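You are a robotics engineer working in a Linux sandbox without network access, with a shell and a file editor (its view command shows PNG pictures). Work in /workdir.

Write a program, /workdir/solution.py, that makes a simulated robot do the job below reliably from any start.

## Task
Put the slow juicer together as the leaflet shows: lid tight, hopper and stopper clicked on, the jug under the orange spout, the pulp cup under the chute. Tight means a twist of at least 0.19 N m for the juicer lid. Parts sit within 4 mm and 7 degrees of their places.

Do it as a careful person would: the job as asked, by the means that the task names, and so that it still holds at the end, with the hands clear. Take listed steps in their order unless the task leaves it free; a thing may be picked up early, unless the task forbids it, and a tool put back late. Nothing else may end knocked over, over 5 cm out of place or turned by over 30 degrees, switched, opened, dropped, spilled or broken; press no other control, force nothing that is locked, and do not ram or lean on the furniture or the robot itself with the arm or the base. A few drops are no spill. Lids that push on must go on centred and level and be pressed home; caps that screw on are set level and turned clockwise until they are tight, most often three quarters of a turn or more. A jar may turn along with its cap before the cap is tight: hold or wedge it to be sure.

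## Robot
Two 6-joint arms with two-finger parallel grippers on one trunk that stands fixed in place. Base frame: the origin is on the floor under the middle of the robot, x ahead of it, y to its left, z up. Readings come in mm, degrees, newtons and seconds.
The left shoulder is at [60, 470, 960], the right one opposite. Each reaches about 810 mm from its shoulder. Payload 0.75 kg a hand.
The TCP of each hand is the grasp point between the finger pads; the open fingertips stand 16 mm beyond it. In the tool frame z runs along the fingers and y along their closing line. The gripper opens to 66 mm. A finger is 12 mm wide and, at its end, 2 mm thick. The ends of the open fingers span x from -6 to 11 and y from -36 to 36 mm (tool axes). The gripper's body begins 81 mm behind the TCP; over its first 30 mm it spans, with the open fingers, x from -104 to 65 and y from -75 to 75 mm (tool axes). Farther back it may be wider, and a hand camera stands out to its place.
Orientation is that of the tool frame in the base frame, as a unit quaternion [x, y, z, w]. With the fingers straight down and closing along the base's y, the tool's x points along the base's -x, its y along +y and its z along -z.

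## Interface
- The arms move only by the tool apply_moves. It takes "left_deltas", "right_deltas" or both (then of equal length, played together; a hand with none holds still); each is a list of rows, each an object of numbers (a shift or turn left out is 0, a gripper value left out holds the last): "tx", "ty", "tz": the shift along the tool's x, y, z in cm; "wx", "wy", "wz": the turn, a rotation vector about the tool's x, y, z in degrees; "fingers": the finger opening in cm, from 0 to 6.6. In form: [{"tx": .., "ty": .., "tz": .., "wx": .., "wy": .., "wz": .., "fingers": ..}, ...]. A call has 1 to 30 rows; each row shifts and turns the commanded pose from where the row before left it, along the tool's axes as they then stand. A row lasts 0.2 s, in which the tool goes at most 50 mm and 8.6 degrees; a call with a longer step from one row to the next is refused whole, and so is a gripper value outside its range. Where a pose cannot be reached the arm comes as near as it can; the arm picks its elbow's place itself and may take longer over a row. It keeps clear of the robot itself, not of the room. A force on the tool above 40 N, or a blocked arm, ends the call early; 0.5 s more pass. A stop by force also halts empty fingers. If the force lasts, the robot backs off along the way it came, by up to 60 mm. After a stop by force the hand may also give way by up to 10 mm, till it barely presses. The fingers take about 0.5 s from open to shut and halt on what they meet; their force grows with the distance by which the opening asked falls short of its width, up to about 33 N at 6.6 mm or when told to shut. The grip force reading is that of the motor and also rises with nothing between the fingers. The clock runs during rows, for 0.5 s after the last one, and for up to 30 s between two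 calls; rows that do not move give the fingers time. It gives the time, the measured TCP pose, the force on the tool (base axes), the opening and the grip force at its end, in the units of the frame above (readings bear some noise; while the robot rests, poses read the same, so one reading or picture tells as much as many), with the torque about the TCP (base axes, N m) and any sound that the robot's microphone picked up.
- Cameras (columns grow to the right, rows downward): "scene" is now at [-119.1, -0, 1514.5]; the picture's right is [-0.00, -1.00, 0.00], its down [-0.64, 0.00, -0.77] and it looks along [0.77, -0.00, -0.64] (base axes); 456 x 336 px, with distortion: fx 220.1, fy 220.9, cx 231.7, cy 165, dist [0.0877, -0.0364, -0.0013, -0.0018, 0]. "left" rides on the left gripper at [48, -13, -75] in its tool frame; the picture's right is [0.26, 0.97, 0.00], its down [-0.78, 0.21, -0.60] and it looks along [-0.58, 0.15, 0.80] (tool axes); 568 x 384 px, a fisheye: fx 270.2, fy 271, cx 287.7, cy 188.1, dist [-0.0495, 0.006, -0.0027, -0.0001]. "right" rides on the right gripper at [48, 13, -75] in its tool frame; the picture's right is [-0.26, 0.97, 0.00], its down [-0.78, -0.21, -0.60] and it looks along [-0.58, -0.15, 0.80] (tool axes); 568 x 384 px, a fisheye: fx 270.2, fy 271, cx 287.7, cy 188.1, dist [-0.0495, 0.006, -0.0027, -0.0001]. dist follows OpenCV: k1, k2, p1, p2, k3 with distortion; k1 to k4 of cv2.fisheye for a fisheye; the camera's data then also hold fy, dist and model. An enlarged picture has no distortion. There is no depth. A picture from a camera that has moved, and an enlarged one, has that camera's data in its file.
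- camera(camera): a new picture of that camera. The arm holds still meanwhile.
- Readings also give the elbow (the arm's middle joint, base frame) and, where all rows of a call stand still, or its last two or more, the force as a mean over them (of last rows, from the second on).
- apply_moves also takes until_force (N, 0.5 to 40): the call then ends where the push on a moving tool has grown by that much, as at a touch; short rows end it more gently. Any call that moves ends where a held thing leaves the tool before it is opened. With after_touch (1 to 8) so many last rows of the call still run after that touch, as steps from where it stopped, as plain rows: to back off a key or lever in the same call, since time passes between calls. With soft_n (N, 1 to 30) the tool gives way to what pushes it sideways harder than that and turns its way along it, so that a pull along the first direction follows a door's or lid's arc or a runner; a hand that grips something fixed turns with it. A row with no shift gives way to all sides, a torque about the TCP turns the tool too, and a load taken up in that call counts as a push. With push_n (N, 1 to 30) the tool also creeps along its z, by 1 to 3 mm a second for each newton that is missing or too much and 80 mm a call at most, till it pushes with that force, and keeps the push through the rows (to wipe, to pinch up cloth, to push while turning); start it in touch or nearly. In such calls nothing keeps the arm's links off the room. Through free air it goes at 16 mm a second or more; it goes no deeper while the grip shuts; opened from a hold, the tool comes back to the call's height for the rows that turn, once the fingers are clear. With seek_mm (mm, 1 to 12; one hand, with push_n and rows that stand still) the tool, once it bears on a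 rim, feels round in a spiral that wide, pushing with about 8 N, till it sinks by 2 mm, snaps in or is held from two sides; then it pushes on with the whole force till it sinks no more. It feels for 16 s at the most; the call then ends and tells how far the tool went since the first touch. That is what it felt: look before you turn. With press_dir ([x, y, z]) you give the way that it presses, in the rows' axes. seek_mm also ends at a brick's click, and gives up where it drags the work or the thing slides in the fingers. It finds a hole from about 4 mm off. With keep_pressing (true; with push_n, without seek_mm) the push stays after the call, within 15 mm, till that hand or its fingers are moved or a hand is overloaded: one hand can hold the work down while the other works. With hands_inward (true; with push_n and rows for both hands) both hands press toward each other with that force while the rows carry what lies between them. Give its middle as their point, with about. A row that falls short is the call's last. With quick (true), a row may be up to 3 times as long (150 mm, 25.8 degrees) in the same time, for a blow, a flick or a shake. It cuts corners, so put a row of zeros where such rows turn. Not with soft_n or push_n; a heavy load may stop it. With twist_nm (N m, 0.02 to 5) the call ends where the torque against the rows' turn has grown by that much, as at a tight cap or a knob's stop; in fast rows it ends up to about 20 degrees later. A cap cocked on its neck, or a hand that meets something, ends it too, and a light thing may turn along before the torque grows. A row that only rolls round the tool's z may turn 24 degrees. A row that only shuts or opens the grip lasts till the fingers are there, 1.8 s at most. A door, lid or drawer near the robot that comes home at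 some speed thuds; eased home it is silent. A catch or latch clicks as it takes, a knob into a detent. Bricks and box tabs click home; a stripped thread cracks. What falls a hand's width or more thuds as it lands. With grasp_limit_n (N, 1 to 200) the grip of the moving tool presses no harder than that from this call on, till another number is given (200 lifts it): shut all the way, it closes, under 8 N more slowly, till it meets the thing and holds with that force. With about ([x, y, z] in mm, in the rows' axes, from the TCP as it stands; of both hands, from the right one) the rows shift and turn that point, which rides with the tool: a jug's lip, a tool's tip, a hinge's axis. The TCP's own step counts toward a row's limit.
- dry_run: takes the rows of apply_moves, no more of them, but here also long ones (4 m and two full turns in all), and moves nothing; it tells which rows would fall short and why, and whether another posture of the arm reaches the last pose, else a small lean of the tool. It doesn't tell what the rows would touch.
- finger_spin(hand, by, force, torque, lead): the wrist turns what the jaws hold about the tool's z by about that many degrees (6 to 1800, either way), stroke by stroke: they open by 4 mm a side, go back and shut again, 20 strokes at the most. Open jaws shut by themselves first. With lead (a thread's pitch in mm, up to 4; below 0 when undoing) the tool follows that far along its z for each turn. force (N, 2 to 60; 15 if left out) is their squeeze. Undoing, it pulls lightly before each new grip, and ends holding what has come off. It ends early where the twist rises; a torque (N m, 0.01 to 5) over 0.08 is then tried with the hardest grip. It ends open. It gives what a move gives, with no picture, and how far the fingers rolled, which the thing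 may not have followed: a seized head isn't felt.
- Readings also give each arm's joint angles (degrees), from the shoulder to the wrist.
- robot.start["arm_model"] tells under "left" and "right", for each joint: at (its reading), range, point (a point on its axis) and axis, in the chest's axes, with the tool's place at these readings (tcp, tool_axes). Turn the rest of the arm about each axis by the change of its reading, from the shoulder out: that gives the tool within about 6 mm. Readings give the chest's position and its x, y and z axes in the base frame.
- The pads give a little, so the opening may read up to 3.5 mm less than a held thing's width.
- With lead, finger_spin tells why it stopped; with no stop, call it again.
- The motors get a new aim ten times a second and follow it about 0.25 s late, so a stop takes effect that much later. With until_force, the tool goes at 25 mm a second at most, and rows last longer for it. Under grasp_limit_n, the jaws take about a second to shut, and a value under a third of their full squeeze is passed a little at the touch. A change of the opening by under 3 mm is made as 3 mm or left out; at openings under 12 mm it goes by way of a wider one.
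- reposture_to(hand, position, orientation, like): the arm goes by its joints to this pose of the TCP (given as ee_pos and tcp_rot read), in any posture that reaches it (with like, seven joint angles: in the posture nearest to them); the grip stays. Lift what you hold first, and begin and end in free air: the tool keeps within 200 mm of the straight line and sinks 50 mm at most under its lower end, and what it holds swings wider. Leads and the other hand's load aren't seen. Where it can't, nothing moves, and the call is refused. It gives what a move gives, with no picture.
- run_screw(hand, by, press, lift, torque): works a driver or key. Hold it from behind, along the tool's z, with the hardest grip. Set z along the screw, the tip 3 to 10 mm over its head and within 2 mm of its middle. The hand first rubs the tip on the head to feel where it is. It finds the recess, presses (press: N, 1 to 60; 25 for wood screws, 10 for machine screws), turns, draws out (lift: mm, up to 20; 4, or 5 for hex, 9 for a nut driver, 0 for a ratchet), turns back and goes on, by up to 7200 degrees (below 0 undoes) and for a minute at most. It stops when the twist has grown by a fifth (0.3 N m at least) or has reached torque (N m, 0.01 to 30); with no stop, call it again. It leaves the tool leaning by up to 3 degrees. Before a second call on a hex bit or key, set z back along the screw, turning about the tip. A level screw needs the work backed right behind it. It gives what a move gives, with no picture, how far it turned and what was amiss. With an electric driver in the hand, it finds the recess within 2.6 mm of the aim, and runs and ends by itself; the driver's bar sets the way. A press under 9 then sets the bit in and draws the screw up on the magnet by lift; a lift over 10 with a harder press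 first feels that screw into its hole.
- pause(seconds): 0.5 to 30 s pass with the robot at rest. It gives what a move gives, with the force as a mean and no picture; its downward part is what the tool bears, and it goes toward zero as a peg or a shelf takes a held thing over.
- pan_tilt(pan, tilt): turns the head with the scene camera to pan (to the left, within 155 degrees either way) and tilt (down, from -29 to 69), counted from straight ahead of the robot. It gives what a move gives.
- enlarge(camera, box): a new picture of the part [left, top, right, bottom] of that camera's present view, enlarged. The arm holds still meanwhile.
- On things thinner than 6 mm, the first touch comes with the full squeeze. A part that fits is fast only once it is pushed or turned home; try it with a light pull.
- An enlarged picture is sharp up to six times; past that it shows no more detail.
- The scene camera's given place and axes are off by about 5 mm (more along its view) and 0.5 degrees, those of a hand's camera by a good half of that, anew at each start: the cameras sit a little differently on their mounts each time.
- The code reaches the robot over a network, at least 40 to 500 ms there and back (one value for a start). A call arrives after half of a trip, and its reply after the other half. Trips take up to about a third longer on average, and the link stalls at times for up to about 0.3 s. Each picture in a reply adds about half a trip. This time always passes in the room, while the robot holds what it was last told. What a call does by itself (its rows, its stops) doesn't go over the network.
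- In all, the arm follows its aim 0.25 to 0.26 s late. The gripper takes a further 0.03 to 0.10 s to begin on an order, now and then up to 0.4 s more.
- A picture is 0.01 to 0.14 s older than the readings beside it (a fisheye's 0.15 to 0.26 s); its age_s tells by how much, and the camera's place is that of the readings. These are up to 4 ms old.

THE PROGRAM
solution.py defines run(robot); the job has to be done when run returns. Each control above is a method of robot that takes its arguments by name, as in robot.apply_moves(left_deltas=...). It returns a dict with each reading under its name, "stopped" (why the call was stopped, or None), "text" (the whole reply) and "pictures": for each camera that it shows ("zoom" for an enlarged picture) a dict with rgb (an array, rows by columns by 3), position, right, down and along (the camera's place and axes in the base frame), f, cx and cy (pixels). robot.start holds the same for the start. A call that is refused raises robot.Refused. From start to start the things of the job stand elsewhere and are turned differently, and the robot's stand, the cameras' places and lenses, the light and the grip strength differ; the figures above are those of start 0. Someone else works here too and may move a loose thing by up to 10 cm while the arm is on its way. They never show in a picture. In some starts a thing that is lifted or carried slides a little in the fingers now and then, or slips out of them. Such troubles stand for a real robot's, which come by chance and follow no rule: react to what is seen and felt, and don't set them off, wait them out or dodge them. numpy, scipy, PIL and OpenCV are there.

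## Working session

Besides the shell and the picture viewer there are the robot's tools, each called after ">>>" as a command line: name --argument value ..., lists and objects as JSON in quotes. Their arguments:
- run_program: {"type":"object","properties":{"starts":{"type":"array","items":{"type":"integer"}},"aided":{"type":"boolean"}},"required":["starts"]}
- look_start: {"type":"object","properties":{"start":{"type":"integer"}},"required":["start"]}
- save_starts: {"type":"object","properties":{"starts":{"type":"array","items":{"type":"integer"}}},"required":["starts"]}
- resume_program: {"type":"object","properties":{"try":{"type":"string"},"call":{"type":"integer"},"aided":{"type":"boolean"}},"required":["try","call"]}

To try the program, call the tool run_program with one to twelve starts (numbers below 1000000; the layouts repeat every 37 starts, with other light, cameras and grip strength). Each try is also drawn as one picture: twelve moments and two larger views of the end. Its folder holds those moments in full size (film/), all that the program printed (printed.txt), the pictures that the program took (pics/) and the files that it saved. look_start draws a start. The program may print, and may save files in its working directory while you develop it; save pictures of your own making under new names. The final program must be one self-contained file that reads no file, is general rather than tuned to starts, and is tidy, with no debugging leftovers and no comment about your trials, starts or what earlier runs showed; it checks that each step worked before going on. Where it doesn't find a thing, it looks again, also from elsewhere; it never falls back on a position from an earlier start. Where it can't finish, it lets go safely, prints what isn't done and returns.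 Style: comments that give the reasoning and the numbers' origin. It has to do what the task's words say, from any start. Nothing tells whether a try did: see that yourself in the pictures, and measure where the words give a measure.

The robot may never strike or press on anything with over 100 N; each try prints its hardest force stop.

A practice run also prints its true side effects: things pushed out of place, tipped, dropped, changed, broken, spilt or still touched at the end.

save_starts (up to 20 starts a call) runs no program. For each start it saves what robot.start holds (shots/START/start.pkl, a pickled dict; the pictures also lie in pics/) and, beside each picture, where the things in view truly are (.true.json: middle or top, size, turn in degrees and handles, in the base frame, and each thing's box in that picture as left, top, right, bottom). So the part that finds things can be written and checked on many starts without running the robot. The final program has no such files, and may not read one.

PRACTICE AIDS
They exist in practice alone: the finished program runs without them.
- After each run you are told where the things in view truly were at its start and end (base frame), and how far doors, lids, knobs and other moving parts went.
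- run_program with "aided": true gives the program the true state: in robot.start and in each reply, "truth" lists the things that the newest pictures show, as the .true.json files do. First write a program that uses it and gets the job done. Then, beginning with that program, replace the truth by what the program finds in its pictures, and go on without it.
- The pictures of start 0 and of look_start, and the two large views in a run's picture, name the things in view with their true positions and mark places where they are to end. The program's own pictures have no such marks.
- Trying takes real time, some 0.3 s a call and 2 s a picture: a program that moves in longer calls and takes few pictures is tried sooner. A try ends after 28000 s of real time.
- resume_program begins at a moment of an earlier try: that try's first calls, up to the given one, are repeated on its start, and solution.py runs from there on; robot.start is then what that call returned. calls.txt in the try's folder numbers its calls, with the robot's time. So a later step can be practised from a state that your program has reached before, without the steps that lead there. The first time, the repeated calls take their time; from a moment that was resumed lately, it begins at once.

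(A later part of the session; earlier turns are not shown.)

```bash
cd /workdir && sed -n 720,1090p tmp/built.py
```

```text
        joints, stand = self.errors()
        return stand @ self.tool(q + joints)

    def reading_for(self, H, spare=0):
        """What the arm has to read for the tool truly to be at H, and whether it gets there with degrees to spare."""
        joints, stand = self.errors()
        q = self.angles(inv(stand) @ H)
        low, high = self.LOW + spare * np.array([1, 1, 3, 1, 1, 1]), self.HIGH - spare
        return q - joints, np.all((q - joints > low) & (q - joints < high), -1) & (q[..., 2] > 5)

    @property
    def pose(self):
        return self.true(self.q)

    def jacobian(self):
        """The twist about the origin that one degree of each joint gives."""
        joints, stand = self.errors()
        frames = stand @ np.array(self.frames(self.q + joints)[:6])
        axes = frames[AXES]
        return np.c_[np.radians(np.cross(frames[:, :3, 3], axes)), axes].T

    def motion(self):
        rows = np.zeros((6, len(self.belief.x)))
        rows[:, self.offset] = rows[:, self.play] = self.jacobian()
        rows[:, self.stand] = carry(self.shoulder)
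        return rows

    def burden(self, q):
        """How hard the shoulder works: 0 near the body, 1 at a reach of 710 mm. Its sag and friction grow with it."""
        return (max(norm(self.tool(q)[:2, 3] - self.shoulder[:2]) - 330, 0) / 380) ** 2

    def friction(self, q):
        return self.drag * [1, 1 + 0.6 * self.burden(q), 1, 1, 1, 1]

    def lag(self, q, way):
        """Reading less aim for joints that last moved in the given ways: their sag, and their friction."""
        return np.array([0, 0.2 + 1.6 * self.burden(q), 0.05, 0, 0.15, 0]) + self.bias - way * self.friction(q)

    def learn_lag(self, aim, way, moved):
        """After a free move, the joints that were driven tell how they sag and how large their friction is."""
        miss = self.q - aim - self.lag(self.q, way)
        for j in np.nonzero(way)[0]:
            row, cov = np.array([1, -way[j]]), self.lag_cov[j] + np.diag([0.1 + 0.004 * moved[j], 0.005]) ** 2
            gain = cov @ row / (row @ cov @ row + 0.15 ** 2)
            self.bias[j] += gain[0] * miss[j]
            self.drag[j] = np.clip(self.drag[j] + gain[1] * miss[j], 0.6 * self.DRAG[j], 2 * self.DRAG[j])
            self.lag_cov[j] = cov - np.outer(gain, row @ cov)

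    def send(self, rows, **options):
        """One call of apply_moves. Tells why it ended early, if it did."""
        before = self.q
        reply = self.robot.apply_moves(**{self.side + "_deltas": rows}, **options)
        self.read(reply)
        self.snapped |= "snap" in reply["text"]
        keep = 0.98 * np.exp(-np.abs(self.q - before).max() / 40)
        self.belief.loosen(self.play, self.PLAY * np.sqrt(1 - keep ** 2), keep)
        cut = reply["stopped"] or ("out of reach" if "out of reach" in reply["text"] else None)
        if cut:  # the robot now aims at the pose that it read at the stop, which was a little earlier
            self.aim = self.q - self.lag(self.q, 0)
            self.lag_cov[:, 0, 0] += self.drag ** 2
        return cut

    def steps(self, aims, **options):
        """Sends rows that take the robot's aim through these angles. Tells why they ended early, if they did."""
        poses = [self.tool(self.aim)]
        for a, b in zip([self.aim] + aims, aims):  # a row may go 50 mm
            poses += list(self.tool(np.linspace(a, b, int(stride(self.tool(a), self.tool(b)) / 44) + 2)[1:]))
        rows, self.aim = [row_between(A, B) for A, B in zip(poses, poses[1:])], aims[-1].copy()
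        for k in range(0, len(rows), 30):
            cut = self.send(rows[k:k + 30], **options)
            if cut:
                return cut
        return None

    def run(self, path, pace=30, touching=False, **options):
        """Moves so that the arm reads the angles of the path in turn, at `pace` mm a row.

        Every joint is aimed past its goal by its lag. One that has no way to go is left as it sticks. In free air
        the friction's share is taken back at the end, or the joints would creep on.
        """
        aims, last, since, driven = [self.aim], self.q, self.q, np.zeros(6)
        for goal in path:
            way = np.where(np.abs(goal - since) > 0.05, np.sign(goal - since), 0)
            driven, since = np.where(way != 0, way, driven), np.where(way != 0, goal, since)
            count = int(stride(self.tool(last), self.tool(goal)) / pace) + 1
            for q in np.linspace(last, goal, count + 1)[1:]:
                aims.append(np.where(way != 0, q - self.lag(q, way), aims[-1]))
            last = goal
        before, end = self.q, aims[-1]
        tail = [end] if touching else [end] * 3 + [end - driven * self.friction(last)]
        cut = self.steps(aims[1:] + tail, **options)
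        if not cut and not touching:
            self.learn_lag(end, driven, np.abs(self.q - before))
        return cut

    def relax(self):
        """Aims at where the arm is, so that it no longer pushes on what it touches."""
        return self.steps([self.q - self.lag(self.q, 0)])

    def line(self, *goals, step=12):
        """The readings along straight lines through these true poses."""
        A, path = self.pose, []
        for B in goals:
            count = int(stride(A, B) / step) + 1
            path += [nudged(A, gap(A, B) * k / count) for k in range(1, count + 1)]
            A = B
        q, fine = self.reading_for(np.array(path))
        if not fine[-1] or np.abs(np.diff(np.vstack([self.q, q]), axis=0)).max() > 40:
            raise Trouble(f"the {self.side} hand cannot reach")
        return q

    def miss(self, H, point):
        """The twist, about a point that rides on the tool, that would take the tool to H."""
        twist = gap(self.pose, H)
        twist[:3] = apply(H, point) - apply(self.pose, point)
        return twist

    def steer(self, H, point, caution):
        """The readings for a short step that brings a point of the tool to its place at H.

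        A joint jerks whenever it moves, so beside the shoulder only those are used that gain more than their jerk
        (times `caution`) costs. The elbow jerks too much to be of use.
        """
        slack = six(0.3, 1.5)
        J, miss = carry(-apply(self.pose, point)) @ self.jacobian() / slack[:, None], self.miss(H, point) / slack
        options = []
        for used in itertools.product((0, 1), [1], [0], (0, 1), (0, 1), (0, 1)):
            A = J * used
            step = np.linalg.solve(A.T @ A + np.eye(6) / 4 ** 2, A.T @ miss)
            options.append((np.sum((A @ step - miss) ** 2) + np.sum((caution * self.JERK * A) ** 2), step))
        return self.q + min(options, key=lambda option: option[0])[1]

    def pressing(self, H, point, force):
        """Readings past H by what each joint gives under a force (base axes) at a point that rides on the tool.

        A plain step downward would push mostly along the fingers, where the arm is stiffest, and shove the work aside.
        """
        levers = (carry(-apply(H, point)) @ self.jacobian())[:3]
        return self.reading_for(H)[0] + np.degrees(force @ levers) / 1000 / self.STIFFNESS

    def grip(self, opening, rows=2, **options):
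        return self.send([{"fingers": opening / 10}] + [{"tx": 0}] * rows, **options)

    def limbs(self):
        """Upper arm and forearm, as far as they hide things or are in the way."""
        joints, stand = self.errors()
        frames = self.frames(self.q + joints)
        return Shape(Wire(apply(stand, [frames[k][:3, 3] for k in (1, 2, 4)]), 42))


def stride(A, B):
    """The size of a step in mm; a degree counts 5.5 mm, about as in the limits of a row."""
    twist = gap(A, B)
    return max(norm(twist[:3]), 5.5 * norm(twist[3:]))


def row_between(A, B):
    step = inv(A) @ B
    return dict(zip(("tx", "ty", "tz", "wx", "wy", "wz"), map(float, [*step[:3, 3] / 10, *rotvec(step[:3, :3])])))


# ----------------------------------------------------------------------------
# Looking: the believed edges of everything in view are drawn onto the picture's.
# ----------------------------------------------------------------------------

FAINT = 0.25  # a thing with fewer of its edges confirmed is not where it is believed to be


def visible_edges(view, shape, M, screens=(), spacing=4.5):
    """Points and across-directions (in the shape's frame) of the edges that the view should show of a shape at M."""
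    eye, middle = view.pose[:3, 3], apply(M, shape.middle)
    local_eye, scale = apply(inv(M), eye), view.lens["f"] / max(norm(middle - eye), 60)
    none = np.zeros((0, 3)), np.zeros((0, 3))
    off_axis = np.arccos(np.clip(unit(middle - eye) @ view.pose[:3, 2], -1, 1))
    if off_axis - np.arcsin(min(1, shape.reach / norm(middle - eye))) > view.half_angle:
        return none
    X, N, outline, which = shape.edges(local_eye, np.clip(spacing / scale, 1, min(9, shape.reach / 8)))
    keep = np.nonzero(view.shows(view.project(apply(M, X))))[0]
    keep = keep[~shape.hides((X + 0.3 * N * outline[:, None])[keep], local_eye, which=which[keep])]
    for screen, S, grow in screens:
        if len(keep):
            keep = keep[~screen.hides(apply(inv(S) @ M, X[keep]), apply(inv(S), eye), grow)]
    return (X[keep], N[keep]) if len(keep) > 5 else none


def pixel_rates(view, X, about):
    """Pixels of the points X, and how a twist about a point moves them: (6, n, 2)."""
    uv = view.project(X)
    steps = [np.eye(3)[k] + 0 * X for k in range(3)] + [np.radians(np.cross(np.eye(3)[k], X - about)) for k in range(3)]
    return uv, np.array([view.project(X + step) - uv for step in steps])


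class Eyes:
    def __init__(self, robot, belief, arms, things):
        self.robot, self.belief, self.arms, self.things = robot, belief, arms, things
        self.head = Body(belief, "scene")
        self.wide = {arm.side: View(robot.start["pictures"][arm.side]) for arm in arms}
        for arm in arms:
            self.wide[arm.side].mount(arm.camera, self.wide[arm.side].pose)
        self.dice = np.random.default_rng(0)

    def aim_head(self, tilt):
        self.robot.pan_tilt(pan=0, tilt=tilt)
        self.head.put(self.picture(self.head).pose, six(9, 0.6))

    def picture(self, camera):
        view = View(self.robot.camera(camera=camera.name)["pictures"][camera.name])
        self.wide[camera.name] = view.mount(camera, view.pose)
        if camera.parent:  # the arm may have crept since it was read
            camera.parent.q = camera.parent.angles(view.pose @ inv(camera.local))
        return view

    def zoom(self, camera, point, field):
        """An enlarged picture, about `field` mm wide round a point."""
        wide, arm = self.wide[camera.name], camera.parent
        wide.follow()
        width = np.clip(field * wide.lens["f"] / norm(point - wide.pose[:3, 3]), wide.size[0] / 6, wide.size[0] / 2)
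        half = width / 2 * (np.ones(2) if arm else wide.size / wide.size[0])
        uv = np.clip(wide.project(point), half, wide.size - half)
        reply = self.robot.enlarge(camera=camera.name, box=[float(b) for b in (*(uv - half), *(uv + half))])
        return View(reply["pictures"]["zoom"]).mount(camera, arm.tool(arm.q) @ camera.local if arm else camera.local)

    def panorama(self):
        """The table in one picture, pieced together from enlarged ones. It is taken bare of the arms."""
        def matrix(lens):
            return (np.array([[lens["f"], 0, lens["cx"]], [0, lens["f"], lens["cy"]], [0, 0, 1]])
                    @ [lens["right"], lens["down"], lens["along"]])

        lens = {key: self.wide["scene"].lens[key] for key in ("position", "right", "down", "along")}
        lens.update(f=800, cx=700, cy=340)
        total = np.zeros((540, 1400, 4), np.float32)
        for x, y in itertools.product((370, 680), (-540, -180, 180, 540)):
            tile = self.zoom(self.head, np.array([x, y, TABLE + 40]), 520)
            fade = np.outer(*[np.hanning(n) for n in tile.size[::-1]])[..., None]  # a seam would look like an edge
            total += cv2.warpPerspective(np.float32(np.dstack([tile.lens["rgb"] * fade, fade])),
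                                         matrix(lens) @ np.linalg.inv(matrix(tile.lens)), total.shape[1::-1])
        lens["rgb"] = total[..., :3] / np.maximum(total[..., 3:], 1e-9)
        return View({**lens, "bare": True}).mount(self.head, self.head.local)

    def arms_in(self, view):
        return [] if "bare" in view.lens else self.arms

    def screens(self, view, but=None):
        """All that may hide something in this view, each with the margin that its edges are given."""
        out = [(b.shape, b.pose, -0.4 if b.name == "board" else 1.5)
               for b in self.things.values() if b.known and b is not but]
        for arm in self.arms_in(view):
            out += [(f.shape, f.pose, 1.5) for f in arm.fingers.values() if f is not but]
            if view.camera is not arm.camera:
                out += [(HAND, arm.pose, 3), (arm.limbs(), np.eye(4), 5)]
        return out

    def sights(self, views, only=None):
        """The edges that each view should show of each body."""
        out = []
        for view in views:
            view.follow()
            fingers = [f for arm in self.arms_in(view) for f in arm.fingers.values()]
            for body in only or fingers + [b for b in self.things.values() if b.known]:
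                # Only the wedge of a finger is modelled closely enough to measure by, and not at an enlarged close-up.
                if body.name == "finger" and body.parent is view.camera.parent and "dist" not in view.lens:
                    continue
                X, N = visible_edges(view, body.shape, body.pose, self.screens(view, body))
                keep = X[:, 2] > -30 if body.name == "finger" else slice(None)
                if len(X[keep]):
                    out.append((view, body, X[keep], N[keep]))
        return out

    def leeway(self, group):
        """How far these sights of one view may be off together: their twist's rows and spread, and its sd in pixels."""
        view, lead = max(group, key=lambda s: len(s[2]))[:2]
        view.follow()
        about = apply(lead.pose, lead.shape.middle)
        rows = carry(-about) @ (lead.motion() - view.camera.motion())
        value, axes = np.linalg.eigh(rows @ self.belief.cov @ rows.T)
        spread = axes * np.sqrt(np.maximum(value, 0))
        X = np.vstack([apply(b.pose, X) for _, b, X, _ in group])
        N = np.vstack([N @ b.pose[:3, :3].T for _, b, _, N in group])
        X, N = X[::len(X) // 350 + 1], N[::len(X) // 350 + 1]
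        d = view.across(X, N)[1]
        sd = np.median(norm(np.einsum("knc,nc,kj->nj", pixel_rates(view, X, about)[1], d, spread)))
        return X, d, about, rows, spread, sd

    def home_in(self, view, sights):
        """Tries guesses drawn from the belief, so that the fine fit starts within a few pixels of the edges.

        Things that can only be off together are tried together, and those with the most edges first.
        """
        mine, variance = sorted((s for s in sights if s[0] is view), key=lambda s: -len(s[2])), np.diag(self.belief.cov)
        own = [s for s in mine if s[1].name == "finger" and s[1].parent is view.camera.parent]
        hands = [[s for s in mine if s[1].parent is arm] for arm in self.arms if arm is not view.camera.parent]
        firm = [s for s in mine if s[1].parent not in self.arms and np.all(variance[s[1].slot][:5] < six(150, 1)[:5])]
        for group in [own, firm, *hands] + [[s] for s in mine if s[1].name != "finger"]:
            points = sum(len(s[2]) for s in group)
            if points < 25:
                continue
            X, d, about, rows, spread, sd = self.leeway(group)
            if sd < 2.5 or (group is not own and points < 8 * sd and all(s[1].name == "finger" for s in group)):
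                continue
            centre = np.zeros(6)
            for count, share in ((int(np.clip(100 * sd ** 2, 1000, 6000)), 1.4), (600, 0.3), (300, 0.1)):
                twist = spread @ centre
                uv, rates = pixel_rates(view, about + twist[:3] + (X - about) @ rot(twist[3:]).T, about + twist[:3])
                draws = np.vstack([np.zeros(6), share * self.dice.standard_normal((count, 6))])
                shifts = ((draws @ spread.T) @ rates.reshape(6, -1)).reshape(len(draws), -1, 2)
                score = view.agreement(view.edge_maps(4 if sd * share > 4 else 2), uv + shifts, d)
                centre = centre + draws[np.argmax(score - 0.004 * norm(centre + draws) ** 2)]
            self.belief.tell(rows, spread @ centre, six(0.7, 0.3))

    def register(self, views, only=None):
        """Updates the belief by these pictures. Tells, for each thing they should show, how many edge points it had."""
        belief = self.belief
        prior, cov = belief.x.copy(), belief.cov.copy()
        sights = self.sights(views, only)
        for view in views:
            self.home_in(view, sights)
        vague = {sight[:2] for sight in sights if self.leeway([sight])[-1] > 4}
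        belief.cov, doubted = cov, set()
        for reach in (8, 6, 5, 4, 3, 3, 2.5):
            if reach in (8, 4):
                sights = [sight for sight in self.sights(views, only) if sight[:2] not in vague]
            H, g, hits = np.zeros(cov.shape), np.zeros(len(cov)), {}
            for view, body, X, N in sights:
                view.follow()
                M = body.pose
                about = apply(M, X.mean(0))
                info, pull, hit = edge_pull(view, apply(M, X), N @ M[:3, :3].T, about, reach)
                hits.setdefault(body, []).append(hit)
                if body not in doubted:
                    # However many points agree, the shapes and the lens are only this good.
                    slop = six(1.5, 0.3) if body.name == "board" else six(0.15, 0.15)
                    damp = np.linalg.inv(np.eye(6) + info @ np.diag(slop ** 2))
                    rows = carry(-about) @ (body.motion() - view.camera.motion())
                    H, g = H + rows.T @ damp @ info @ rows, g + rows.T @ damp @ pull
            hits = {body: np.concatenate(h) for body, h in hits.items()}
            if reach <= 4:
                doubted = {body for body, h in hits.items() if h.mean() < FAINT}
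            inverse = np.linalg.inv(np.eye(len(cov)) + H @ cov)
            belief.x = prior + cov @ inverse @ (g + H @ (belief.x - prior))
        belief.cov = (cov @ inverse + (cov @ inverse).T) / 2
        for body, h in hits.items():
            body.support = h.mean()
        return {body: len(h) for body, h in hits.items()}

    def refit(self, views, body, sd, about=None):
        """Fits a thing afresh from a wider doubt, and keeps that only if it explains the pictures clearly better."""
        before = self.belief.x.copy(), self.belief.cov.copy(), body.support
        body.shake(sd, about)
        self.register(views, [body] + [b for b in self.things.values() if b.known and b.parent is body])
        if body.support < max(before[2] + 0.08, 0.45):
            self.belief.x, self.belief.cov, body.support = before


def edge_pull(view, X, N, about, reach):
    """Normal equations for the twist about a point that lays these edges on the picture's, and which are met."""
    miss, scale, sure = view.match(X, N, reach)
    weight = sure / (1 + (miss * scale / (0.35 * reach)) ** 2) ** 2 / ((0.7 / scale) ** 2 + 0.2 ** 2) / 3
    J = np.c_[N, np.radians(np.cross(X - about, N))]
    return J.T @ (J * weight[:, None]), J.T @ (weight * miss), sure * (np.abs(miss) < 0.3 + 1 / scale)


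# ----------------------------------------------------------------------------
# Finding things anywhere on the table: each is tried at every place, and in
# every way that it can rest, for edges of its outline beside its colour.
# ----------------------------------------------------------------------------

def grid(xs, ys, step):
    return np.stack(np.meshgrid(np.arange(*xs, step), np.arange(*ys, step), [0.0]), -1).reshape(-1, 3)


def ground(board, P):
```

```bash
cd /workdir && sed -n 1090,1500p tmp/built.py
```

```text
def ground(board, P):
    """The height of what lies under the points: the board or the table."""
    on = np.all(np.abs(apply(inv(board.pose), P)[..., :2]) < board.shape.box[1, :2], -1)
    return board.pose[2, 3] + on * board.shape.box[1, 2]


def lying_tilts(shape):
    """The tilts at which a round thing lies on one straight stretch of its outline without falling over."""
    rz = np.vstack([s.rz for s in shape.solids if isinstance(s, Lathe) and not s.at.any()])
    rim = rz[ConvexHull(rz).vertices]
    along, middle = np.roll(rim, -1, 0) - rim, np.array([0, shape.middle[2]]) - rim
    under = np.sum(middle * unit(along), 1)
    tilts = np.degrees(np.arctan2(along[:, 1], along[:, 0]))
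    return [t for t in tilts[(under > -3) & (under < norm(along) + 3) & (norm(along) > 6)] if t > 30]


def rested(board, shape, attitude, places):
    """Poses of a shape in this attitude, let down with its middle over each of the places."""
    P, places = apply(attitude, shape.skin(5) - shape.middle * UP), places * [1, 1, 0]
    low = P[ConvexHull(P).vertices]
    low = low[low[:, 2] < low[:, 2].min() + 13]
    poses = np.tile(attitude @ pose(p=-shape.middle * UP), (len(places), 1, 1))
    poses[:, :3, 3] += places + (ground(board, places[:, None] + low) - low[:, 2]).max(1)[:, None] * UP
    return poses


class Search:
    SURE = 0.5  # the share of its edges that a thing must show; where it truly is, it shows 0.6 to 0.9

    def __init__(self, eyes, views, around=None, within=np.inf):
        """A search all over the table or within so many mm of a point. A narrow one is made on a finer grid."""
        self.eyes, self.views, self.board = eyes, views, eyes.things["board"]
        self.around, self.within, self.fine = around, within, within < 30

    def wood(self, view):
        """The board's colour in this picture, which stands for the light and the camera's cast."""
        uv = view.project(apply(self.board.pose, grid((-150, 151), (-380, 381), 20)))
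        tones = view.sample(uv[None])[0][view.shows(uv)]
        return np.median(tones if len(tones) > 20 else view.tones.reshape(-1, 3), 0)

    def unexplained(self, view, name):
        """How near each pixel is to this thing's colour; 0 where something known is."""
        like = view.likeness(self.wood(view) + COLOURS[name])
        for shape, M, _ in self.eyes.screens(view, self.board):
            for solid in shape.solids:
                P = apply(M, solid.skin(25))
                uv = view.project(P[(P - view.pose[:3, 3]) @ view.pose[:3, 2] > 0])
                if len(uv):
                    outline = cv2.convexHull(np.int32(np.clip(uv, -2000, 4000).round()))
                    cv2.fillConvexPoly(like, outline, 0)
                    cv2.polylines(like, [outline], True, 0, 5)
        return like

    def scores(self, shape, poses, maps):
        """How well the pictures agree with each of these poses, which differ in place only."""
        total, cells = np.zeros(len(poses)), np.unique(poses[:, :2, 3] // 160, axis=0, return_inverse=True)[1].ravel()
        for cell, (view, edges) in itertools.product(range(cells.max() + 1), zip(self.views, maps)):
            k = np.nonzero(cells == cell)[0]
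            M = poses[k].mean(0)
            X, N = visible_edges(view, shape, M, spacing=8)
            if len(X):
                uv = view.project(apply(poses[k], X))
                score = view.agreement(edges, uv, view.across(apply(M, X), N @ M[:3, :3].T)[1])
                total[k] += np.where(view.shows(uv).mean(1) > 0.6, np.maximum(score, 0), 0)
        return total

    def peaks(self, shape, poses, scores, count):
        """The best poses that are not in a known thing's place, nor near a better one."""
        out = []
        for k in np.argsort(-scores)[:1000]:
            P = apply(poses[k], shape.skin(12))
            taken = any(b.shape.dist(apply(inv(b.pose), P)).min() < -3 or norm(b.pose[:3, 3] - poses[k][:3, 3]) < 25
                        for b in self.eyes.things.values() if b.known and b is not self.board)
            apart = np.sort([norm(apply(M, shape.skin(12)) - P).max() for M in out] + [1e3, 1e3])
            if not taken and (apart[0] > 10 if self.fine else apart[0] > 25 and apart[1] > 130):
                out.append(poses[k])
                if len(out) == count:
                    break
        return out

    def board_guess(self):
        """The board is yellower than the table along all four sides, whatever else stands on parts of them."""
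        view, places, total = self.views[0], grid((300, 750), (-300, 300), 4) + (TABLE + 12) * UP, 0
        corners = self.board.shape.box[1] * np.array([(-1, -1, 0), (1, -1, 0), (1, 1, 0), (-1, 1, 0)])
        for a, b in zip(corners, np.roll(corners, -1, 0)):
            X, outward = places[:, None] + spaced(a, b, norm(b - a) / 24), np.cross(unit(b - a), UP)
            inner, outer = (view.sample(view.project(X + mm * outward))[..., 2] for mm in (-8, 8))
            total = total + np.tanh(np.median(inner - outer, 1) / 0.06)
        return pose(p=places[total.argmax()] - 12 * UP)

    def guesses(self, name):
        """Poses of a thing with their sd: standing ones first, then those that lean on the board's edge or lie."""
        if name == "board":
            yield self.board_guess(), [8, 8, 0.3, 0.1, 0.1, 1]
            return
        shape = Shape(*[s for s in SHAPES[name].solids if isinstance(s, Lathe) and not s.at.any()])
        middle = self.board.pose[:3, 3] if self.around is None else self.around
        places = grid((-24, 25), (-24, 25), 2) if self.fine else grid((-230, 280), (-600, 601), 5)
        places = places[norm(places) <= self.within] + middle * [1, 1, 0]
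        places = places[LEAFLET.dist(apply(inv(self.board.pose), places + (TABLE + 10) * UP)) > 10]
        maps, fill, P = [], 0, places + (TABLE + 12 + 0.8 * shape.middle[2]) * UP
        for view in self.views:
            view.follow()
            like, uv = self.unexplained(view, name), view.project(P)
            maps.append(view.edge_maps(4) * cv2.dilate(np.minimum(2 * like, 1), np.ones((7, 7))))
            blobs = cv2.GaussianBlur(like, (0, 0), 0.2 * shape.reach)
            fill = fill + view.sample(uv[None], blobs)[0, :, 0] * view.shows(uv)
        poses = rested(self.board, shape, np.eye(4), places)
        poses = poses[poses[:, 2, 3] < ground(self.board, places) + 1]
        standing = self.peaks(shape, poses, self.scores(shape, poses, maps), 3)
        for M in standing[:1]:
            yield self.turned(name, M), [5, 5, 0.3, 0.3, 0.3, 3]
        near, foot = places[np.argsort(-fill)[:900]], shape.solids[-1].rz[1, 0]
        for tilts, sd in (((11, 15, 20), [7, 7, 0.5, 4, 4, 4]), (lying_tilts(shape), [5, 5, 1.5, 4, 4, 8])):
            sets = []
            for tilt, way in itertools.product(tilts, range(0, 360, 20)):
                poses = rested(self.board, shape, spin(way) @ hinge(1, tilt) @ spin(-way), near)
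                if tilt < 30:  # leaning, it has one side of its foot on the table and the other over the board
                    low, high = (apply(poses, apply(spin(way), (s * foot, 0, 0))[None])[:, 0] for s in (1, -1))
                    poses = poses[(low[:, 2] < TABLE + 4) & (ground(self.board, high) > TABLE + 6)]
                if len(poses) and (tilt < 175 or way == 0):
                    sets.append(poses)
            if sets:
                scores = np.concatenate([self.scores(shape, poses, maps) for poses in sets])
                for M in self.peaks(shape, np.vstack(sets), scores, 3):
                    yield self.turned(name, M), sd
        for M in standing[1:]:
            yield self.turned(name, M), [5, 5, 0.3, 0.3, 0.3, 3]

    def turned(self, name, M):
        """The pose turned about its axis so that the part's orange piece lies on the most orange."""
        if name not in PARTS or not PARTS[name].period:
            return M
        poses = M @ spin(wrap(np.arange(0, PARTS[name].period, 2), PARTS[name].period))
        P, total = apply(poses, SHAPES[name].solids[-1].skin(5)), 0
        if PARTS[name].period == 180:
            P = np.concatenate([P, apply(poses @ spin(180), SHAPES[name].solids[-1].skin(5))], 1)
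        for view in self.views:
            uv = view.project(P)
            orange = cv2.GaussianBlur(view.likeness(self.wood(view) + ORANGE), (0, 0), 2)
            total = total + (view.sample(uv, orange)[..., 0] * view.shows(uv)).mean(1)
        return poses[np.argmax(total)]

    def find(self, name, guesses=None):
        """Fits each guess to the pictures, and keeps the best if enough of its edges are there."""
        body, belief = self.eyes.things[name], self.eyes.belief

        def result(bonus=0.0):
            """From one side a standing thing may look like a tilted one, so that has to fit better."""
            merit = body.support + bonus - np.interp(lean(body.pose), (4, 8, 40), (0, 0.04, 0.12))
            return merit, body.support, body.local, belief.x, belief.cov

        before, best = (belief.x, belief.cov), result(0.02) if self.fine else None
        body.forget()
        for M, sd in guesses or self.guesses(name):
            belief.x, belief.cov = before[0].copy(), before[1].copy()
            body.put(M, six(0, 0))
            P = apply(M, body.shape.skin(8))
            body.shake(sd, P[P[:, 2] < P[:, 2].min() + 1].mean(0))  # it stays on the ground where it touches
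            points = self.eyes.register(self.views, [body]).get(body, 0)
            shown = points > 12 and body.support > (FAINT if name == "board" else self.SURE)
            if shown and (not best or result()[0] > best[0]):
                best = result()
            body.local, (belief.x, belief.cov) = None, before
            if best and best[0] > self.SURE + (0.25 if self.fine else 0.15):
                break
        if best:
            body.support, body.local, belief.x, belief.cov = best[1:]
        return body.known


# ----------------------------------------------------------------------------
# Planning: clearance, ways through the air, and how to take and set down a part.
# ----------------------------------------------------------------------------

PAD = np.array([2.0, 0, 10])  # the middle of the fingers' contact, in the tool frame
TURNS = np.arange(0, 360, 15)
HOVER = 55  # from this far off a part is looked at before the fingers go round it


def hand_points(opening):
    """Points on the hand: dense at the fingertips, sparser farther up."""
    fingers = [np.vstack([P[P[:, 2] > -20], Q[Q[:, 2] <= -20]]) + (0, s * opening / 2, 0)
               for s in FINGERS for P, Q in [(FINGERS[s].skin(4), FINGERS[s].skin(10))]]
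    return np.vstack([HAND.skin(18), *fingers])


def strain(q):
    """How awkward a posture is: a stretched elbow jerks, and joints near their ends leave no room to correct."""
    over = np.maximum(np.array([-140, -50, 50, -40, 35, -140]) - q, 0) + np.maximum(q - [140, 65, 140, 40, 105, 140], 0)
    return np.sum((over / [15, 10, 16, 45, 15, 18]) ** 2, -1) + (q[..., 3] / 70) ** 2


def trespass(holds, side, border):
    """The cost of each hold for the hand's reaching over the line y = border from the left (1) or the right (-1)."""
    return (np.maximum(side * (border - apply(holds, HAND.skin(18))[..., 1]), 0).max(-1) / 8) ** 2


@dataclass
class Transfer:
    """One way to take a part and set it down."""

    arm: Arm
    grasp: np.ndarray   # the tool in the part's frame
    turn: float         # by how much the part ends turned about its axis from the goal's pose
    cost: float


class Planner:
    def __init__(self, arms, things):
        self.arms, self.things = arms, things
        self.lost = {}  # where each thing was that has gone missing since the last survey

    def hazes(self):
        return [(HAZE, pose(p=place * [1, 1, 0])) for name, place in self.lost.items() if not self.things[name].known]

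    def obstacles(self, arm, skip=()):
        out = [(b.shape, b.pose) for b in self.things.values()
               if b.known and b.name not in skip and not (arm.held and arm.held in (b, b.parent))]
        for other in self.arms:
            if other is not arm:
                out += [(HAND, other.pose), (other.limbs(), np.eye(4))]
                out += [(finger.shape, finger.pose) for finger in other.fingers.values()]
        return out + [(LEAFLET, self.things["board"].pose), (BEAM, np.eye(4))] + self.hazes()

    def room(self, P, obstacles, most=25):
        """The least distance of each set of points (sets, n, 3) from the table and the obstacles, up to `most`."""
        flat = P.reshape(-1, 3)
        least = np.minimum(flat[:, 2] - self.things["board"].pose[2, 3], most)
        columns = np.ascontiguousarray(flat.T)
        low, high = columns.min(1), columns.max(1)
        for shape, M in obstacles:
            middle, half = apply(M, shape.middle), np.abs(M[:3, :3]) @ (shape.box[1] - shape.middle) + most
            if np.all((middle + half > low) & (middle - half < high)):
                k = np.nonzero(np.all(np.abs(columns - middle[:, None]) < half[:, None], 0))[0]
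                if len(k):
                    least[k] = np.minimum(least[k], shape.dist(apply(inv(M), flat[k])))
        return least.reshape(P.shape[:-1]).min(-1)

    def clearance(self, arm, q, points, obstacles):
        """The same for the forearm and for points that ride on the tool, at each of a stack of readings."""
        frames = arm.frames(q)
        forearm = apply(frames[2], np.linspace(0, arm.links[1], 8)[:, None] * UP)
        return np.minimum(self.room(apply(arm.true(q), points), obstacles), self.room(forearm, obstacles, 70) - 45)

    @staticmethod
    def carried(arm):
        """Points on the hand and on what it holds, in the tool frame."""
        load = [apply(arm.held.relative, arm.held.shape.skin(9))] if arm.held else []
        return np.vstack([hand_points(arm.opening), *load])

    def route(self, arm, goal):
        """A way to the readings `goal`: up, across and down, as low as keeps 25 mm from everything."""
        points, obstacles = self.carried(arm), self.obstacles(arm)
        ends = self.clearance(arm, np.array([arm.q, goal]), points, obstacles)
        if ends[1] < -2:
            raise Trouble(f"there is no room for the {arm.side} hand")

        def raised(q, mm, veer):
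            H = arm.true(q)
            straight, fine = arm.reading_for(shifted(H, mm * UP))
            swing = np.degrees(mm / max(norm(H[:2, 3] - arm.shoulder[:2]), 250))
            q = straight if fine and straight[2] > 30 else q + [0, -swing, 0, 0, swing, 0]
            return np.clip(q + [veer * swing, 0, 0, 0, 0, 0], arm.LOW, arm.HIGH)

        @functools.cache
        def ascent(end, mm):
            """Two corners on the way up from one end. It veers aside if that keeps it farther from things."""
            ways = [np.array([raised((arm.q, goal)[end], mm * k / 4, veer) for k in (1, 2, 3, 4)])
                    for veer in (0, 0.2, -0.2)]
            free = [self.clearance(arm, way, points, obstacles).min() for way in ways]
            return list(ways[np.argmax(np.add(free, [2, 0, 0]))][1::2])

        best, lifts = None, (0, 30, 60, 100, 150, 210, 290)
        for a, b in sorted(itertools.product(lifts, lifts), key=sum):
            if best and best[0] < 0.25 * (a + b):
                break
            corners = [arm.q, *ascent(0, a), *ascent(1, b)[::-1], goal]
            q = np.vstack([np.linspace(u, v, int(stride(arm.tool(u), arm.tool(v)) / 18) + 2)[1:]
                           for u, v in zip(corners, corners[1:])])
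            if np.min(arm.links[:2] @ np.sin(np.radians([q[:, 1], q[:, 1] + q[:, 2]]))) < 120:
                continue  # with the wrist over the shoulder the arm would swing round
            place = arm.tool(np.vstack([arm.q, q]))[:, :3, 3]
            gone = np.cumsum(norm(np.diff(place, axis=0)))
            wanted, least = (np.minimum(np.minimum(first + rate * gone, last + rate * (gone[-1] - gone)), most)
                             for (first, last), rate, most in ((ends, 0.2, 25), (np.minimum(ends, ends / 2), 0.04, 12)))
            free = self.clearance(arm, q, points, obstacles)
            cost = 0.25 * (a + b) + 12 * np.maximum(wanted - free, 0).max()
            if np.all(free > least - 2) and (best is None or cost < best[0]):
                best = cost, corners[1:]
        if best is None:
            raise Trouble(f"no free way for the {arm.side} hand")
        return best[1]

    @staticmethod
    def holds(part):
        """Tool poses in the part's frame (variant, turn round its axis), and what speaks against each variant.

        The fingers close across the wall or the axis; the hand may pitch about that line. Pitched forward, its
        camera looks in under the part and the arm reaches farther.
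        """
        pitches = np.arange(-70, 71, 10) if part.radius else np.arange(-100, 101, 10)
        variants = [(side, pitch) for side in ((1, -1) if part.radius else (1,)) for pitch in pitches]
        poses = [pose(p=(0, side * part.radius, part.height)) @ hinge(0, -side * part.taper) @ hinge(1, 180 - pitch)
                 @ pose(p=-PAD) for side, pitch in variants]
        return spin(TURNS) @ np.array(poses)[:, None], np.array([((pitch - 20) / 30) ** 2 for _, pitch in variants])

    @staticmethod
    def way_in(name, M):
        """A part is come at along its axis, but from above if it lies and is taken round its middle."""
        return M[:3, 2] if lean(M) < 40 or PARTS[name].radius else UP

    def transfer(self, arm, name, start, goal, seated, wish=None, bound=60):
        """The best way for this arm to bring a part from one pose to another; None if all cost more than `bound`.

        A round part may be turned freely on the way. `wish` gives a further cost of each hold at the goal.
        """
        part, shape = PARTS[name], SHAPES[name]
        holds, awkward = self.holds(part)
        (drop, lead), others = (part.drop, part.lead) if seated else (0, 0), self.obstacles(arm, skip=[name])
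        readings, costs = [], []
        for M, rises in ((start, (0, 12, 30, HOVER)), (goal, np.linspace(drop, max(lead + 30, 45), 4))):
            poses = np.array([shifted(M @ holds, r * self.way_in(name, M)) for r in rises])
            (q, fine), cramped = arm.reading_for(poses, 1.5), ~arm.reading_for(poses, 5)[1].all(0)
            readings.append(q)
            costs.append(np.where(fine.all(0), (strain(q[0]) + strain(q[-1])) / 2 + 4 * cramped, np.inf))
        if seated and name == "auger":  # it must be free to turn by 30 degrees either way
            low = np.where(fine[0], strain(q[0]), np.inf)
            costs[1] = (costs[1] + np.max([np.roll(low, k, 1) for k in range(-2, 3)], 0)) / 2
        keyed = np.where(wrap(TURNS[None] - TURNS[:, None], part.period or 1) == 0, 0, np.inf)
        total = awkward[:, None, None] + costs[0][:, :, None] + costs[1][:, None, :] + keyed
        if wish:
            total += wish(holds)[:, None, :]
        total += (np.abs(readings[0][0][:, :, None, 5] - readings[1][0][:, None, :, 5]) / 150) ** 2
        hands = hand_points(min(part.width + 24, 66)), hand_points(part.width + 10)

        @functools.cache
        def tightness(end, variant, turn):
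            """The cost of want of room at one end."""
            if shape.dist(apply(holds[variant, turn], hands[0])).min() < 2:
                return np.inf
            q = readings[end][:, variant, turn]
            free = self.clearance(arm, q, hands[end], others)
            free[0] *= 1 if end and seated else 2  # the fingertips come near the ground in any case
            free = free.min()
            if free > 0.5:
                way_out = np.array([shifted(arm.true(q[-1]), mm * UP) for mm in (30, 60, 90, 120)])
                free = min(free, self.room(apply(way_out, hands[end]), others).min() - 4)
            if end and seated:  # there the neighbours are near by design, and the hand is guided by the part
                return np.inf if free < 0.5 else 0 if drop else (max(10 - free, 0) / 4) ** 2
            return np.inf if free < 0.5 else (max(20 - free, 0) / 5) ** 2

        best = None
        for k in np.argsort(total, axis=None):
            variant, a, b = np.unravel_index(k, total.shape)
            cost = total[variant, a, b]
            if cost >= bound:
                break
            if cost + tightness(0, variant, a) < bound:
                cost += tightness(0, variant, a) + tightness(1, variant, b)
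                if cost < bound:
                    best, bound = Transfer(arm, holds[variant, a], TURNS[b] - TURNS[a], cost), cost
        return best

    def best(self, arms, *job, bound=60):
        """The cheapest transfer by any of these arms, or None."""
        ways = [self.transfer(arm, *job, bound=bound) for arm in arms]
        return min(filter(None, ways), key=lambda way: way.cost, default=None)

    def spots(self, name, arms, keep_free, lying):
        """Free places on the board for a part, as poses; roomy ones that these arms reach with ease come first."""
        board, size = self.things["board"], SHAPES[name].reach if lying else np.abs(SHAPES[name].box[:, :2]).max()
        xs, ys = (board.shape.box[:, k] + [size + 8, -size - 7] for k in (0, 1))
        places = apply(board.pose, grid(xs, ys, 25) + board.shape.box[1] * UP)
        taken = [(b.shape, b.pose) for b in self.things.values() if b.known and b.name not in ("board", name)]
        P = np.vstack([apply(M, shape.skin(12)) for shape, M in taken + keep_free + self.hazes()])
        room = norm(places[:, None, :2] - P[:, :2]).min(1) - size
        far = sum(np.maximum(norm(places[:, :2] - arm.shoulder[:2]) - 480, 0) ** 2 / 150 for arm in arms)
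        way = norm(places - self.things[name].pose[:3, 3])
        order = np.argsort(far + 0.2 * way - 4 * np.minimum(room, 45))
        return [pose(p=places[k]) for k in order if room[k] > 14 and way[k] > 50]

    def stroke(self, arm):
        """The best way for this arm to turn the lid: its cost, the hold, and the turns between which it can swing."""
        lid, (holds, _) = self.things["lid"].pose, self.holds(PARTS["lid"])
        points, others, best = hand_points(66), self.obstacles(arm, skip=["lid"]), (np.inf, None, None)
        for hold in holds[10:17]:  # pitched by 0 to 60 degrees
            q, fine = arm.reading_for(lid @ hold, 4)
            fine &= arm.reading_for(shifted(lid @ hold, 40 * UP), 2)[1]
            cost = np.where(fine & (self.clearance(arm, q, points, others) > 6), strain(q), np.inf)
            for first, count in itertools.product(range(len(TURNS)), range(3, 8)):
                k = (first - np.arange(count + 1)) % len(TURNS)
                if np.abs(np.diff(q[k], axis=0)).max() < 40:
                    option = cost[k].max() + 30 / count, hold[first], TURNS[count]
                    best = min(best, option, key=lambda o: o[0])
        return best


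# ----------------------------------------------------------------------------
# Handling: finding, taking and setting down
# ----------------------------------------------------------------------------

# How far a hand moves the bowl by holding it: on the motor it has 3 degrees of play, and it lifts on one side.
SWAY = np.array([1.2, 1.2, 1.5, 1.5, 1.5, 2.5])


class Hands:
    def __init__(self, robot):
        self.robot, self.belief = robot, Belief()
        self.arms = [Arm(robot, side, self.belief) for side in ("left", "right")]
        self.things = {name: Body(self.belief, name, shape) for name, shape in SHAPES.items()}
```

```bash
cd /workdir && sed -n 1500,1800p tmp/built.py
```

```text
        self.things = {name: Body(self.belief, name, shape) for name, shape in SHAPES.items()}
        self.eyes = Eyes(robot, self.belief, self.arms, self.things)
        self.planner = Planner(self.arms, self.things)
        self.steadied = None  # the part that a hand holds still in its place

    def home(self, arm):
        """The readings at which an arm is out of the way and its camera has the juicer in view from the side."""
        side = np.sign(arm.shoulder[1])
        return arm.angles(pose(p=(310, 500 * side, 1060)) @ spin(-88 * side) @ hinge(1, 142))

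    def move(self, arm, path, pace=30, **options):
        cut = arm.run(path, pace, **options)
        if cut and arm.held and "left the tool" in cut:
            body, arm.held = arm.held, None
            self.lose(body)
            raise Trouble(f"the {body.name} slipped out of the fingers")
        if cut:
            raise Trouble(f"the {arm.side} arm was stopped: {cut}")

    def lose(self, body):
        self.planner.lost[body.name] = body.pose[:3, 3]
        body.forget()

    def go(self, arm, goal):
        """Takes an arm to these readings by a free way. From beside a missing thing it first goes straight up."""
        for _ in range(4):
            if self.planner.clearance(arm, arm.q[None], self.planner.carried(arm), self.planner.hazes())[0] < 5:
                self.draw_back(arm, UP)
        self.move(arm, self.planner.route(arm, goal), 25 if arm.held else 40)

    def travel(self, arm, H):
        goal, fine = arm.reading_for(H)
        if not fine:
            raise Trouble(f"the {arm.side} hand cannot reach")
        self.go(arm, goal)

    def rest(self, *arms):
        for arm in arms:
            if np.abs(arm.q - self.home(arm)).max() > 3:
                self.go(arm, self.home(arm))
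            if arm.opening < 60:  # open fingers hide less
                arm.grip(66)

    def missing(self):
        """The things that are to be looked for. What rides on one of them is found with it."""
        return [name for name in COLOURS if self.things[name].local is None]

    def check(self, views):
        """Takes in these pictures. Tells which loose things are not where they were, and forgets those places."""
        gone = []
        for body, points in self.eyes.register(views).items():
            if body.name in COLOURS and body.parent is None and points > 40:
                if body.support < 0.4:  # it may only have been nudged
                    self.eyes.refit(views, body, [7, 7, 0.3, 0.3, 0.3, 7])
                if body.support < FAINT:
                    gone.append(body)
                    self.lose(body)
        return gone

    def find_board(self):
        """Finds the board, which all else is reckoned from, and gives the picture of the table that showed it."""
        for tilt in (55, 45, 64):
            self.eyes.aim_head(tilt)
            whole = self.eyes.panorama()
            if Search(self.eyes, [whole]).find("board"):
                return whole
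        raise Trouble("the board is not to be seen")

    def survey(self):
        """Finds all that is not known: by the head's camera, and then from above by those of the hands."""
        board = self.things["board"]
        if board.known:
            self.rest(*self.arms)
            whole = self.eyes.panorama()
            self.check([whole])
        else:
            for arm in self.arms:  # they start high above everything
                self.move(arm, [self.home(arm)], 40)
            whole = self.find_board()
        wanted = self.missing()
        for name in wanted:
            if name != "stopper":  # that is too small to be found from afar
                Search(self.eyes, [whole]).find(name)
        for ahead, aside in ((-110, 330), (-110, 210), (0, 400), (-150, 480)):
            doubtful = [name for name in wanted if self.doubtful(name)]
            if not doubtful:
                break
            for arm in self.arms:
                side = np.sign(arm.shoulder[1])
                H = pose(p=board.pose[:3, 3] + (ahead, aside * side, 340)) @ hinge(1, 180)
                if arm.reading_for(H)[1]:
                    self.travel(arm, H)
            views = [self.eyes.picture(arm.camera) for arm in self.arms]
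            self.check(views)
            for name in [name for name in COLOURS if name in doubtful + self.missing()]:
                Search(self.eyes, [whole] + views).find(name)
            wanted = self.missing()
        self.planner.lost.clear()

    def doubtful(self, name):
        """From one side alone, a faint thing or one that seems to lie is easily mistaken."""
        body = self.things[name]
        return not body.known or lean(body.pose) > 30 or body.support < 0.6

    def look(self, arm, point, aside=False):
        """Looks at a place with the hand's camera and the head's and, if asked, with the other hand's from the side."""
        if arm.held:
            arm.held.shake(six(0.3, 0.4), PAD)
        if self.steadied:
            self.steadied.shake(SWAY / 4)
        views = [self.eyes.picture(arm.camera), self.eyes.zoom(self.eyes.head, point, 260)]
        views += [self.eyes.zoom(other.camera, point, 260) for other in self.arms if aside and other is not arm]
        for body in self.check(views):  # a thing is moved by 100 mm at most
            place = self.planner.lost[body.name]
            Search(self.eyes, [self.eyes.zoom(self.eyes.head, place, 420), views[0]], place, 115).find(body.name)
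            if self.doubtful(body.name):
                body.forget()
        for sd in (3, 8):
            if arm.held and arm.held.support < 0.62:  # it may have slid in the fingers
                self.eyes.refit(views, arm.held, six(sd, 1.5 * sd), PAD)
        if self.steadied and self.steadied.support < 0.65:
            self.eyes.refit(views, self.steadied, SWAY)
        return views

    def look_closely(self, arm, body):
        """Looks at a part that is about to be taken. Tells how far off it was believed to be; None if it is gone."""
        before, part = body.pose, PARTS[body.name]
        views = self.look(arm, apply(before, body.shape.middle))
        if body.known and body.parent is None and (body.support < 0.7 or part.period):
            # Close up it may turn out to lie or to be turned otherwise than it seemed from afar.
            Search(self.eyes, views, apply(body.pose, body.shape.middle * UP), 24).find(body.name)
        if not body.known:
            return None
        if not part.period:  # a round part has no turn of its own, so it keeps the one that was planned with
            body.local = body.local @ spin(-yaw(inv(before) @ body.pose))
        return gap(before, body.pose)

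    def trim(self, arm, H, point, caution):
        """Lines up a point of the tool so that a turn of the shoulder alone takes it to its place at H.

        Tells the shoulder's angle for that, and whether the arm was moved.
        """
        for attempt in range(6):
            goal = arm.steer(H, point, caution + 0.1 * attempt)
            step = np.where(np.arange(6) == 1, arm.q, goal)
            if attempt == 5 or np.abs(step - arm.q).max() <= 0.05:
                return goal[1], attempt > 0
            self.move(arm, [step], 8)

    def take_hold(self, arm, name, grasp):
        """Shuts the fingers on a part, with the tool at `grasp` in the part's frame."""
        body, part = self.things[name], PARTS[name]

        def at(mm):
            return shifted(body.pose @ grasp, mm * self.planner.way_in(name, body.pose))

        arm.grip(min(part.width + 24, 66))
        self.travel(arm, at(HOVER))
        if body.parent is None:
            body.shake([2, 2, 0.3, 0.3, 0.3, 0.5] if lean(body.pose) < 3 else six(2, 3))
        # From high up the hand can follow a part that was moved; with the fingers beside it, it cannot.
        for upper, lower, leeway in ((HOVER, 18, six(45, 15)), (18, 0, six(6, 8))):
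            moved = self.look_closely(arm, body)
            if moved is None or norm(moved / leeway) > 1:
                raise Trouble(f"the {name} is not where it was")
            path = arm.line(at(upper), at(lower)) if norm(moved[:3]) > 6 else arm.line(at(lower))
            others = self.planner.obstacles(arm, [name])
            if self.planner.clearance(arm, path, hand_points(arm.opening), others).min() < -1:
                raise Trouble(f"there is no room for the fingers at the {name}")
            self.move(arm, path, 12)
        for _ in range(2):
            if norm(arm.miss(at(0), PAD)[:3]) > 1.5:
                self.move(arm, [arm.steer(at(0), PAD, 0.8)], 8)
        arm.grip(0, 4)
        if not max(part.width - 4.5, 0.8) < arm.opening < part.width + 4:
            raise Trouble(f"the fingers did not shut on the {name} as they should")

    def pick(self, arm, name, grasp):
        body = self.things[name]
        self.take_hold(arm, name, grasp)
        arm.held, arm.taken_from = body, body.pose
        body.ride(arm)
        self.slide_near(arm)
        self.lift_clear(arm)
        body.shake(six(1.5, 3), PAD)
        self.look(arm, apply(body.pose, body.shape.middle))
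        if body.support < FAINT:
            raise Trouble(f"the {name} did not come along")

    def slide_near(self, arm):
        """Beyond a reach of some 710 mm the shoulder cannot lift a load, so that is first slid toward it."""
        inward = (arm.shoulder - arm.held.pose[:3, 3]) * [1, 1, 0]
        excess, points = norm(inward) - 685, self.planner.carried(arm)
        if excess < 15 or lean(arm.held.pose) > 3:
            return
        options, others = [], self.planner.obstacles(arm, ["board"])
        for angle, mm in itertools.product(range(-45, 46, 15), np.linspace(10, excess, 5)):
            H = shifted(arm.pose, mm * apply(spin(angle), unit(inward)))
            path = np.array([nudged(arm.pose, share * gap(arm.pose, H)) for share in (0.33, 0.67, 1)])
            free = self.planner.room(apply(path, points) + 12 * UP, others).min()
            if free > 3 and arm.reading_for(H)[1]:
                options.append((mm * np.cos(np.radians(angle)) + 2 * min(free, 10), H))
        if options:
            self.move(arm, arm.line(max(options, key=lambda option: option[0])[1]), 10, touching=True)

    def way_round(self, name, M):
        """The step aside that a thing at M needs before it can rise: under the bowl's outlets there are only 23 mm."""
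        bowl = self.things["bowl"]
        if PARTS[name].lead or not bowl.known or lean(M) > 30:
            return None
        roofed = bowl.shape.dist(apply(inv(bowl.pose) @ shifted(M, 35 * UP), SHAPES[name].skin(6))).min() < 3
        return 75 * unit((M - bowl.pose)[:3, 3] * [1, 1, 0]) if roofed and bowl.parent else None

    def lift_clear(self, arm):
        """Goes up until the hand and what it holds are clear of all else."""
        aside = self.way_round(arm.held.name, arm.held.pose)
        if aside is not None:
            self.move(arm, arm.line(shifted(arm.pose, 6 * UP), shifted(arm.pose, 8 * UP + aside)), 10)
        for _ in range(4):
            self.draw_back(arm, UP)
            if self.planner.clearance(arm, arm.q[None], self.planner.carried(arm), self.planner.obstacles(arm))[0] > 10:
                break

    def lower(self, arm, at, point, end, force=8):
        """Goes down in short steps to the height `end`, pressing where it sticks. Tells the height reached."""
        def height():
            return -arm.miss(at(0), point)[2]

        push = 0
        while height() > end + 1.2 and push <= force:
            before = height()
            self.move(arm, [arm.pressing(at(max(before - 5, end - 1)), point, -push * UP)], 5, touching=True)
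            push = push + 4 if height() > before - 1 else max(push - 4, 0)
        return height()

    def enter(self, arm, at, point, height):
        """Lines up just above a height, by pictures from three sides, and goes 3 mm below it by the shoulder alone."""
        self.move(arm, arm.line(at(height + 8)), 10)
        for caution in (0.35, 0.6, 0.85):
            self.look(arm, apply(arm.pose, point()), aside=True)
            if abs(arm.miss(at(height + 8), point())[2]) > 4 or norm(arm.miss(at(height), point())[:2]) > 7:
                self.move(arm, arm.line(at(height + 8)), 8)
            shoulder, moved = self.trim(arm, at(height), point(), caution)
            if not moved:
                break
        beyond = np.degrees(3 / norm(arm.pose[:2, 3] - arm.shoulder[:2]))
        self.move(arm, [np.where(np.arange(6) == 1, shoulder + beyond, arm.q)], 3, touching=True)

    def let_go(self, arm, width, way):
        """Opens the fingers a little and draws them back."""
        if arm.held:
            arm.held.ride(None)
            arm.held.shake([1.5, 1.5, 1.5, 1.5, 1.5, 2])
            arm.held = None
        arm.grip(min(width + 11, 66), 3, grasp_limit_n=200)
        self.draw_back(arm, way)

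    def draw_back(self, arm, way):
        """Goes 40 mm this way; at the end of its reach the arm also comes back a little."""
        for back in (0, 8, 20, 40):
            H = shifted(arm.pose, 40 * way + back * unit(arm.shoulder - arm.pose[:3, 3]))
            if arm.reading_for(H)[1]:
                return self.move(arm, arm.line(H), 10)

    def need_room(self, arm, H, but=None):
        """Makes sure that no loose thing has come to where the hand and its load are about to go."""
        loose = [(b.shape, b.pose) for b in self.things.values()
                 if b.known and b.parent is None and b.name in PARTS and b.name != but]
        if self.planner.room(apply(H[None], self.planner.carried(arm)), loose + self.planner.hazes())[0] < -1:
            raise Trouble(f"something is in the way of the {arm.held.name}")

    def set_down(self, arm, goal):
        """Stands what the hand holds at a free place."""
        body = arm.held

        def at(mm):
            return shifted(goal, mm * UP) @ inv(body.relative)

        self.travel(arm, at(30))
        body.shake(six(1, 2), PAD)
        self.look(arm, goal[:3, 3])
        self.need_room(arm, at(6))
        self.move(arm, arm.line(at(6)), 8)
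        self.lower(arm, at, body.relative[:3, 3], 0, 4)
        arm.relax()
        self.let_go(arm, PARTS[body.name].width, self.planner.way_in(body.name, goal))
        body.settle(goal, [20, 20, 0.3, 0.3, 0.3, 20] if lean(goal) < 3 else six(20, 20))
        self.look(arm, goal[:3, 3])


# ----------------------------------------------------------------------------
# The job
# ----------------------------------------------------------------------------

# How the two parts that click are pressed: the opening of the fingers, the point of the tool that bears, and the pitch.
# The shut tips bear on the stopper's cap. The open fingers wedge in the hopper's rim, so that it is pressed evenly.
PRESSES = {"stopper": (0, np.array([3.6, 0, 16]), 20), "hopper": (66, np.array([11, 0, -4.0]), 35)}
TRIES = 5  # for each step


def nearest(arms, M):
```

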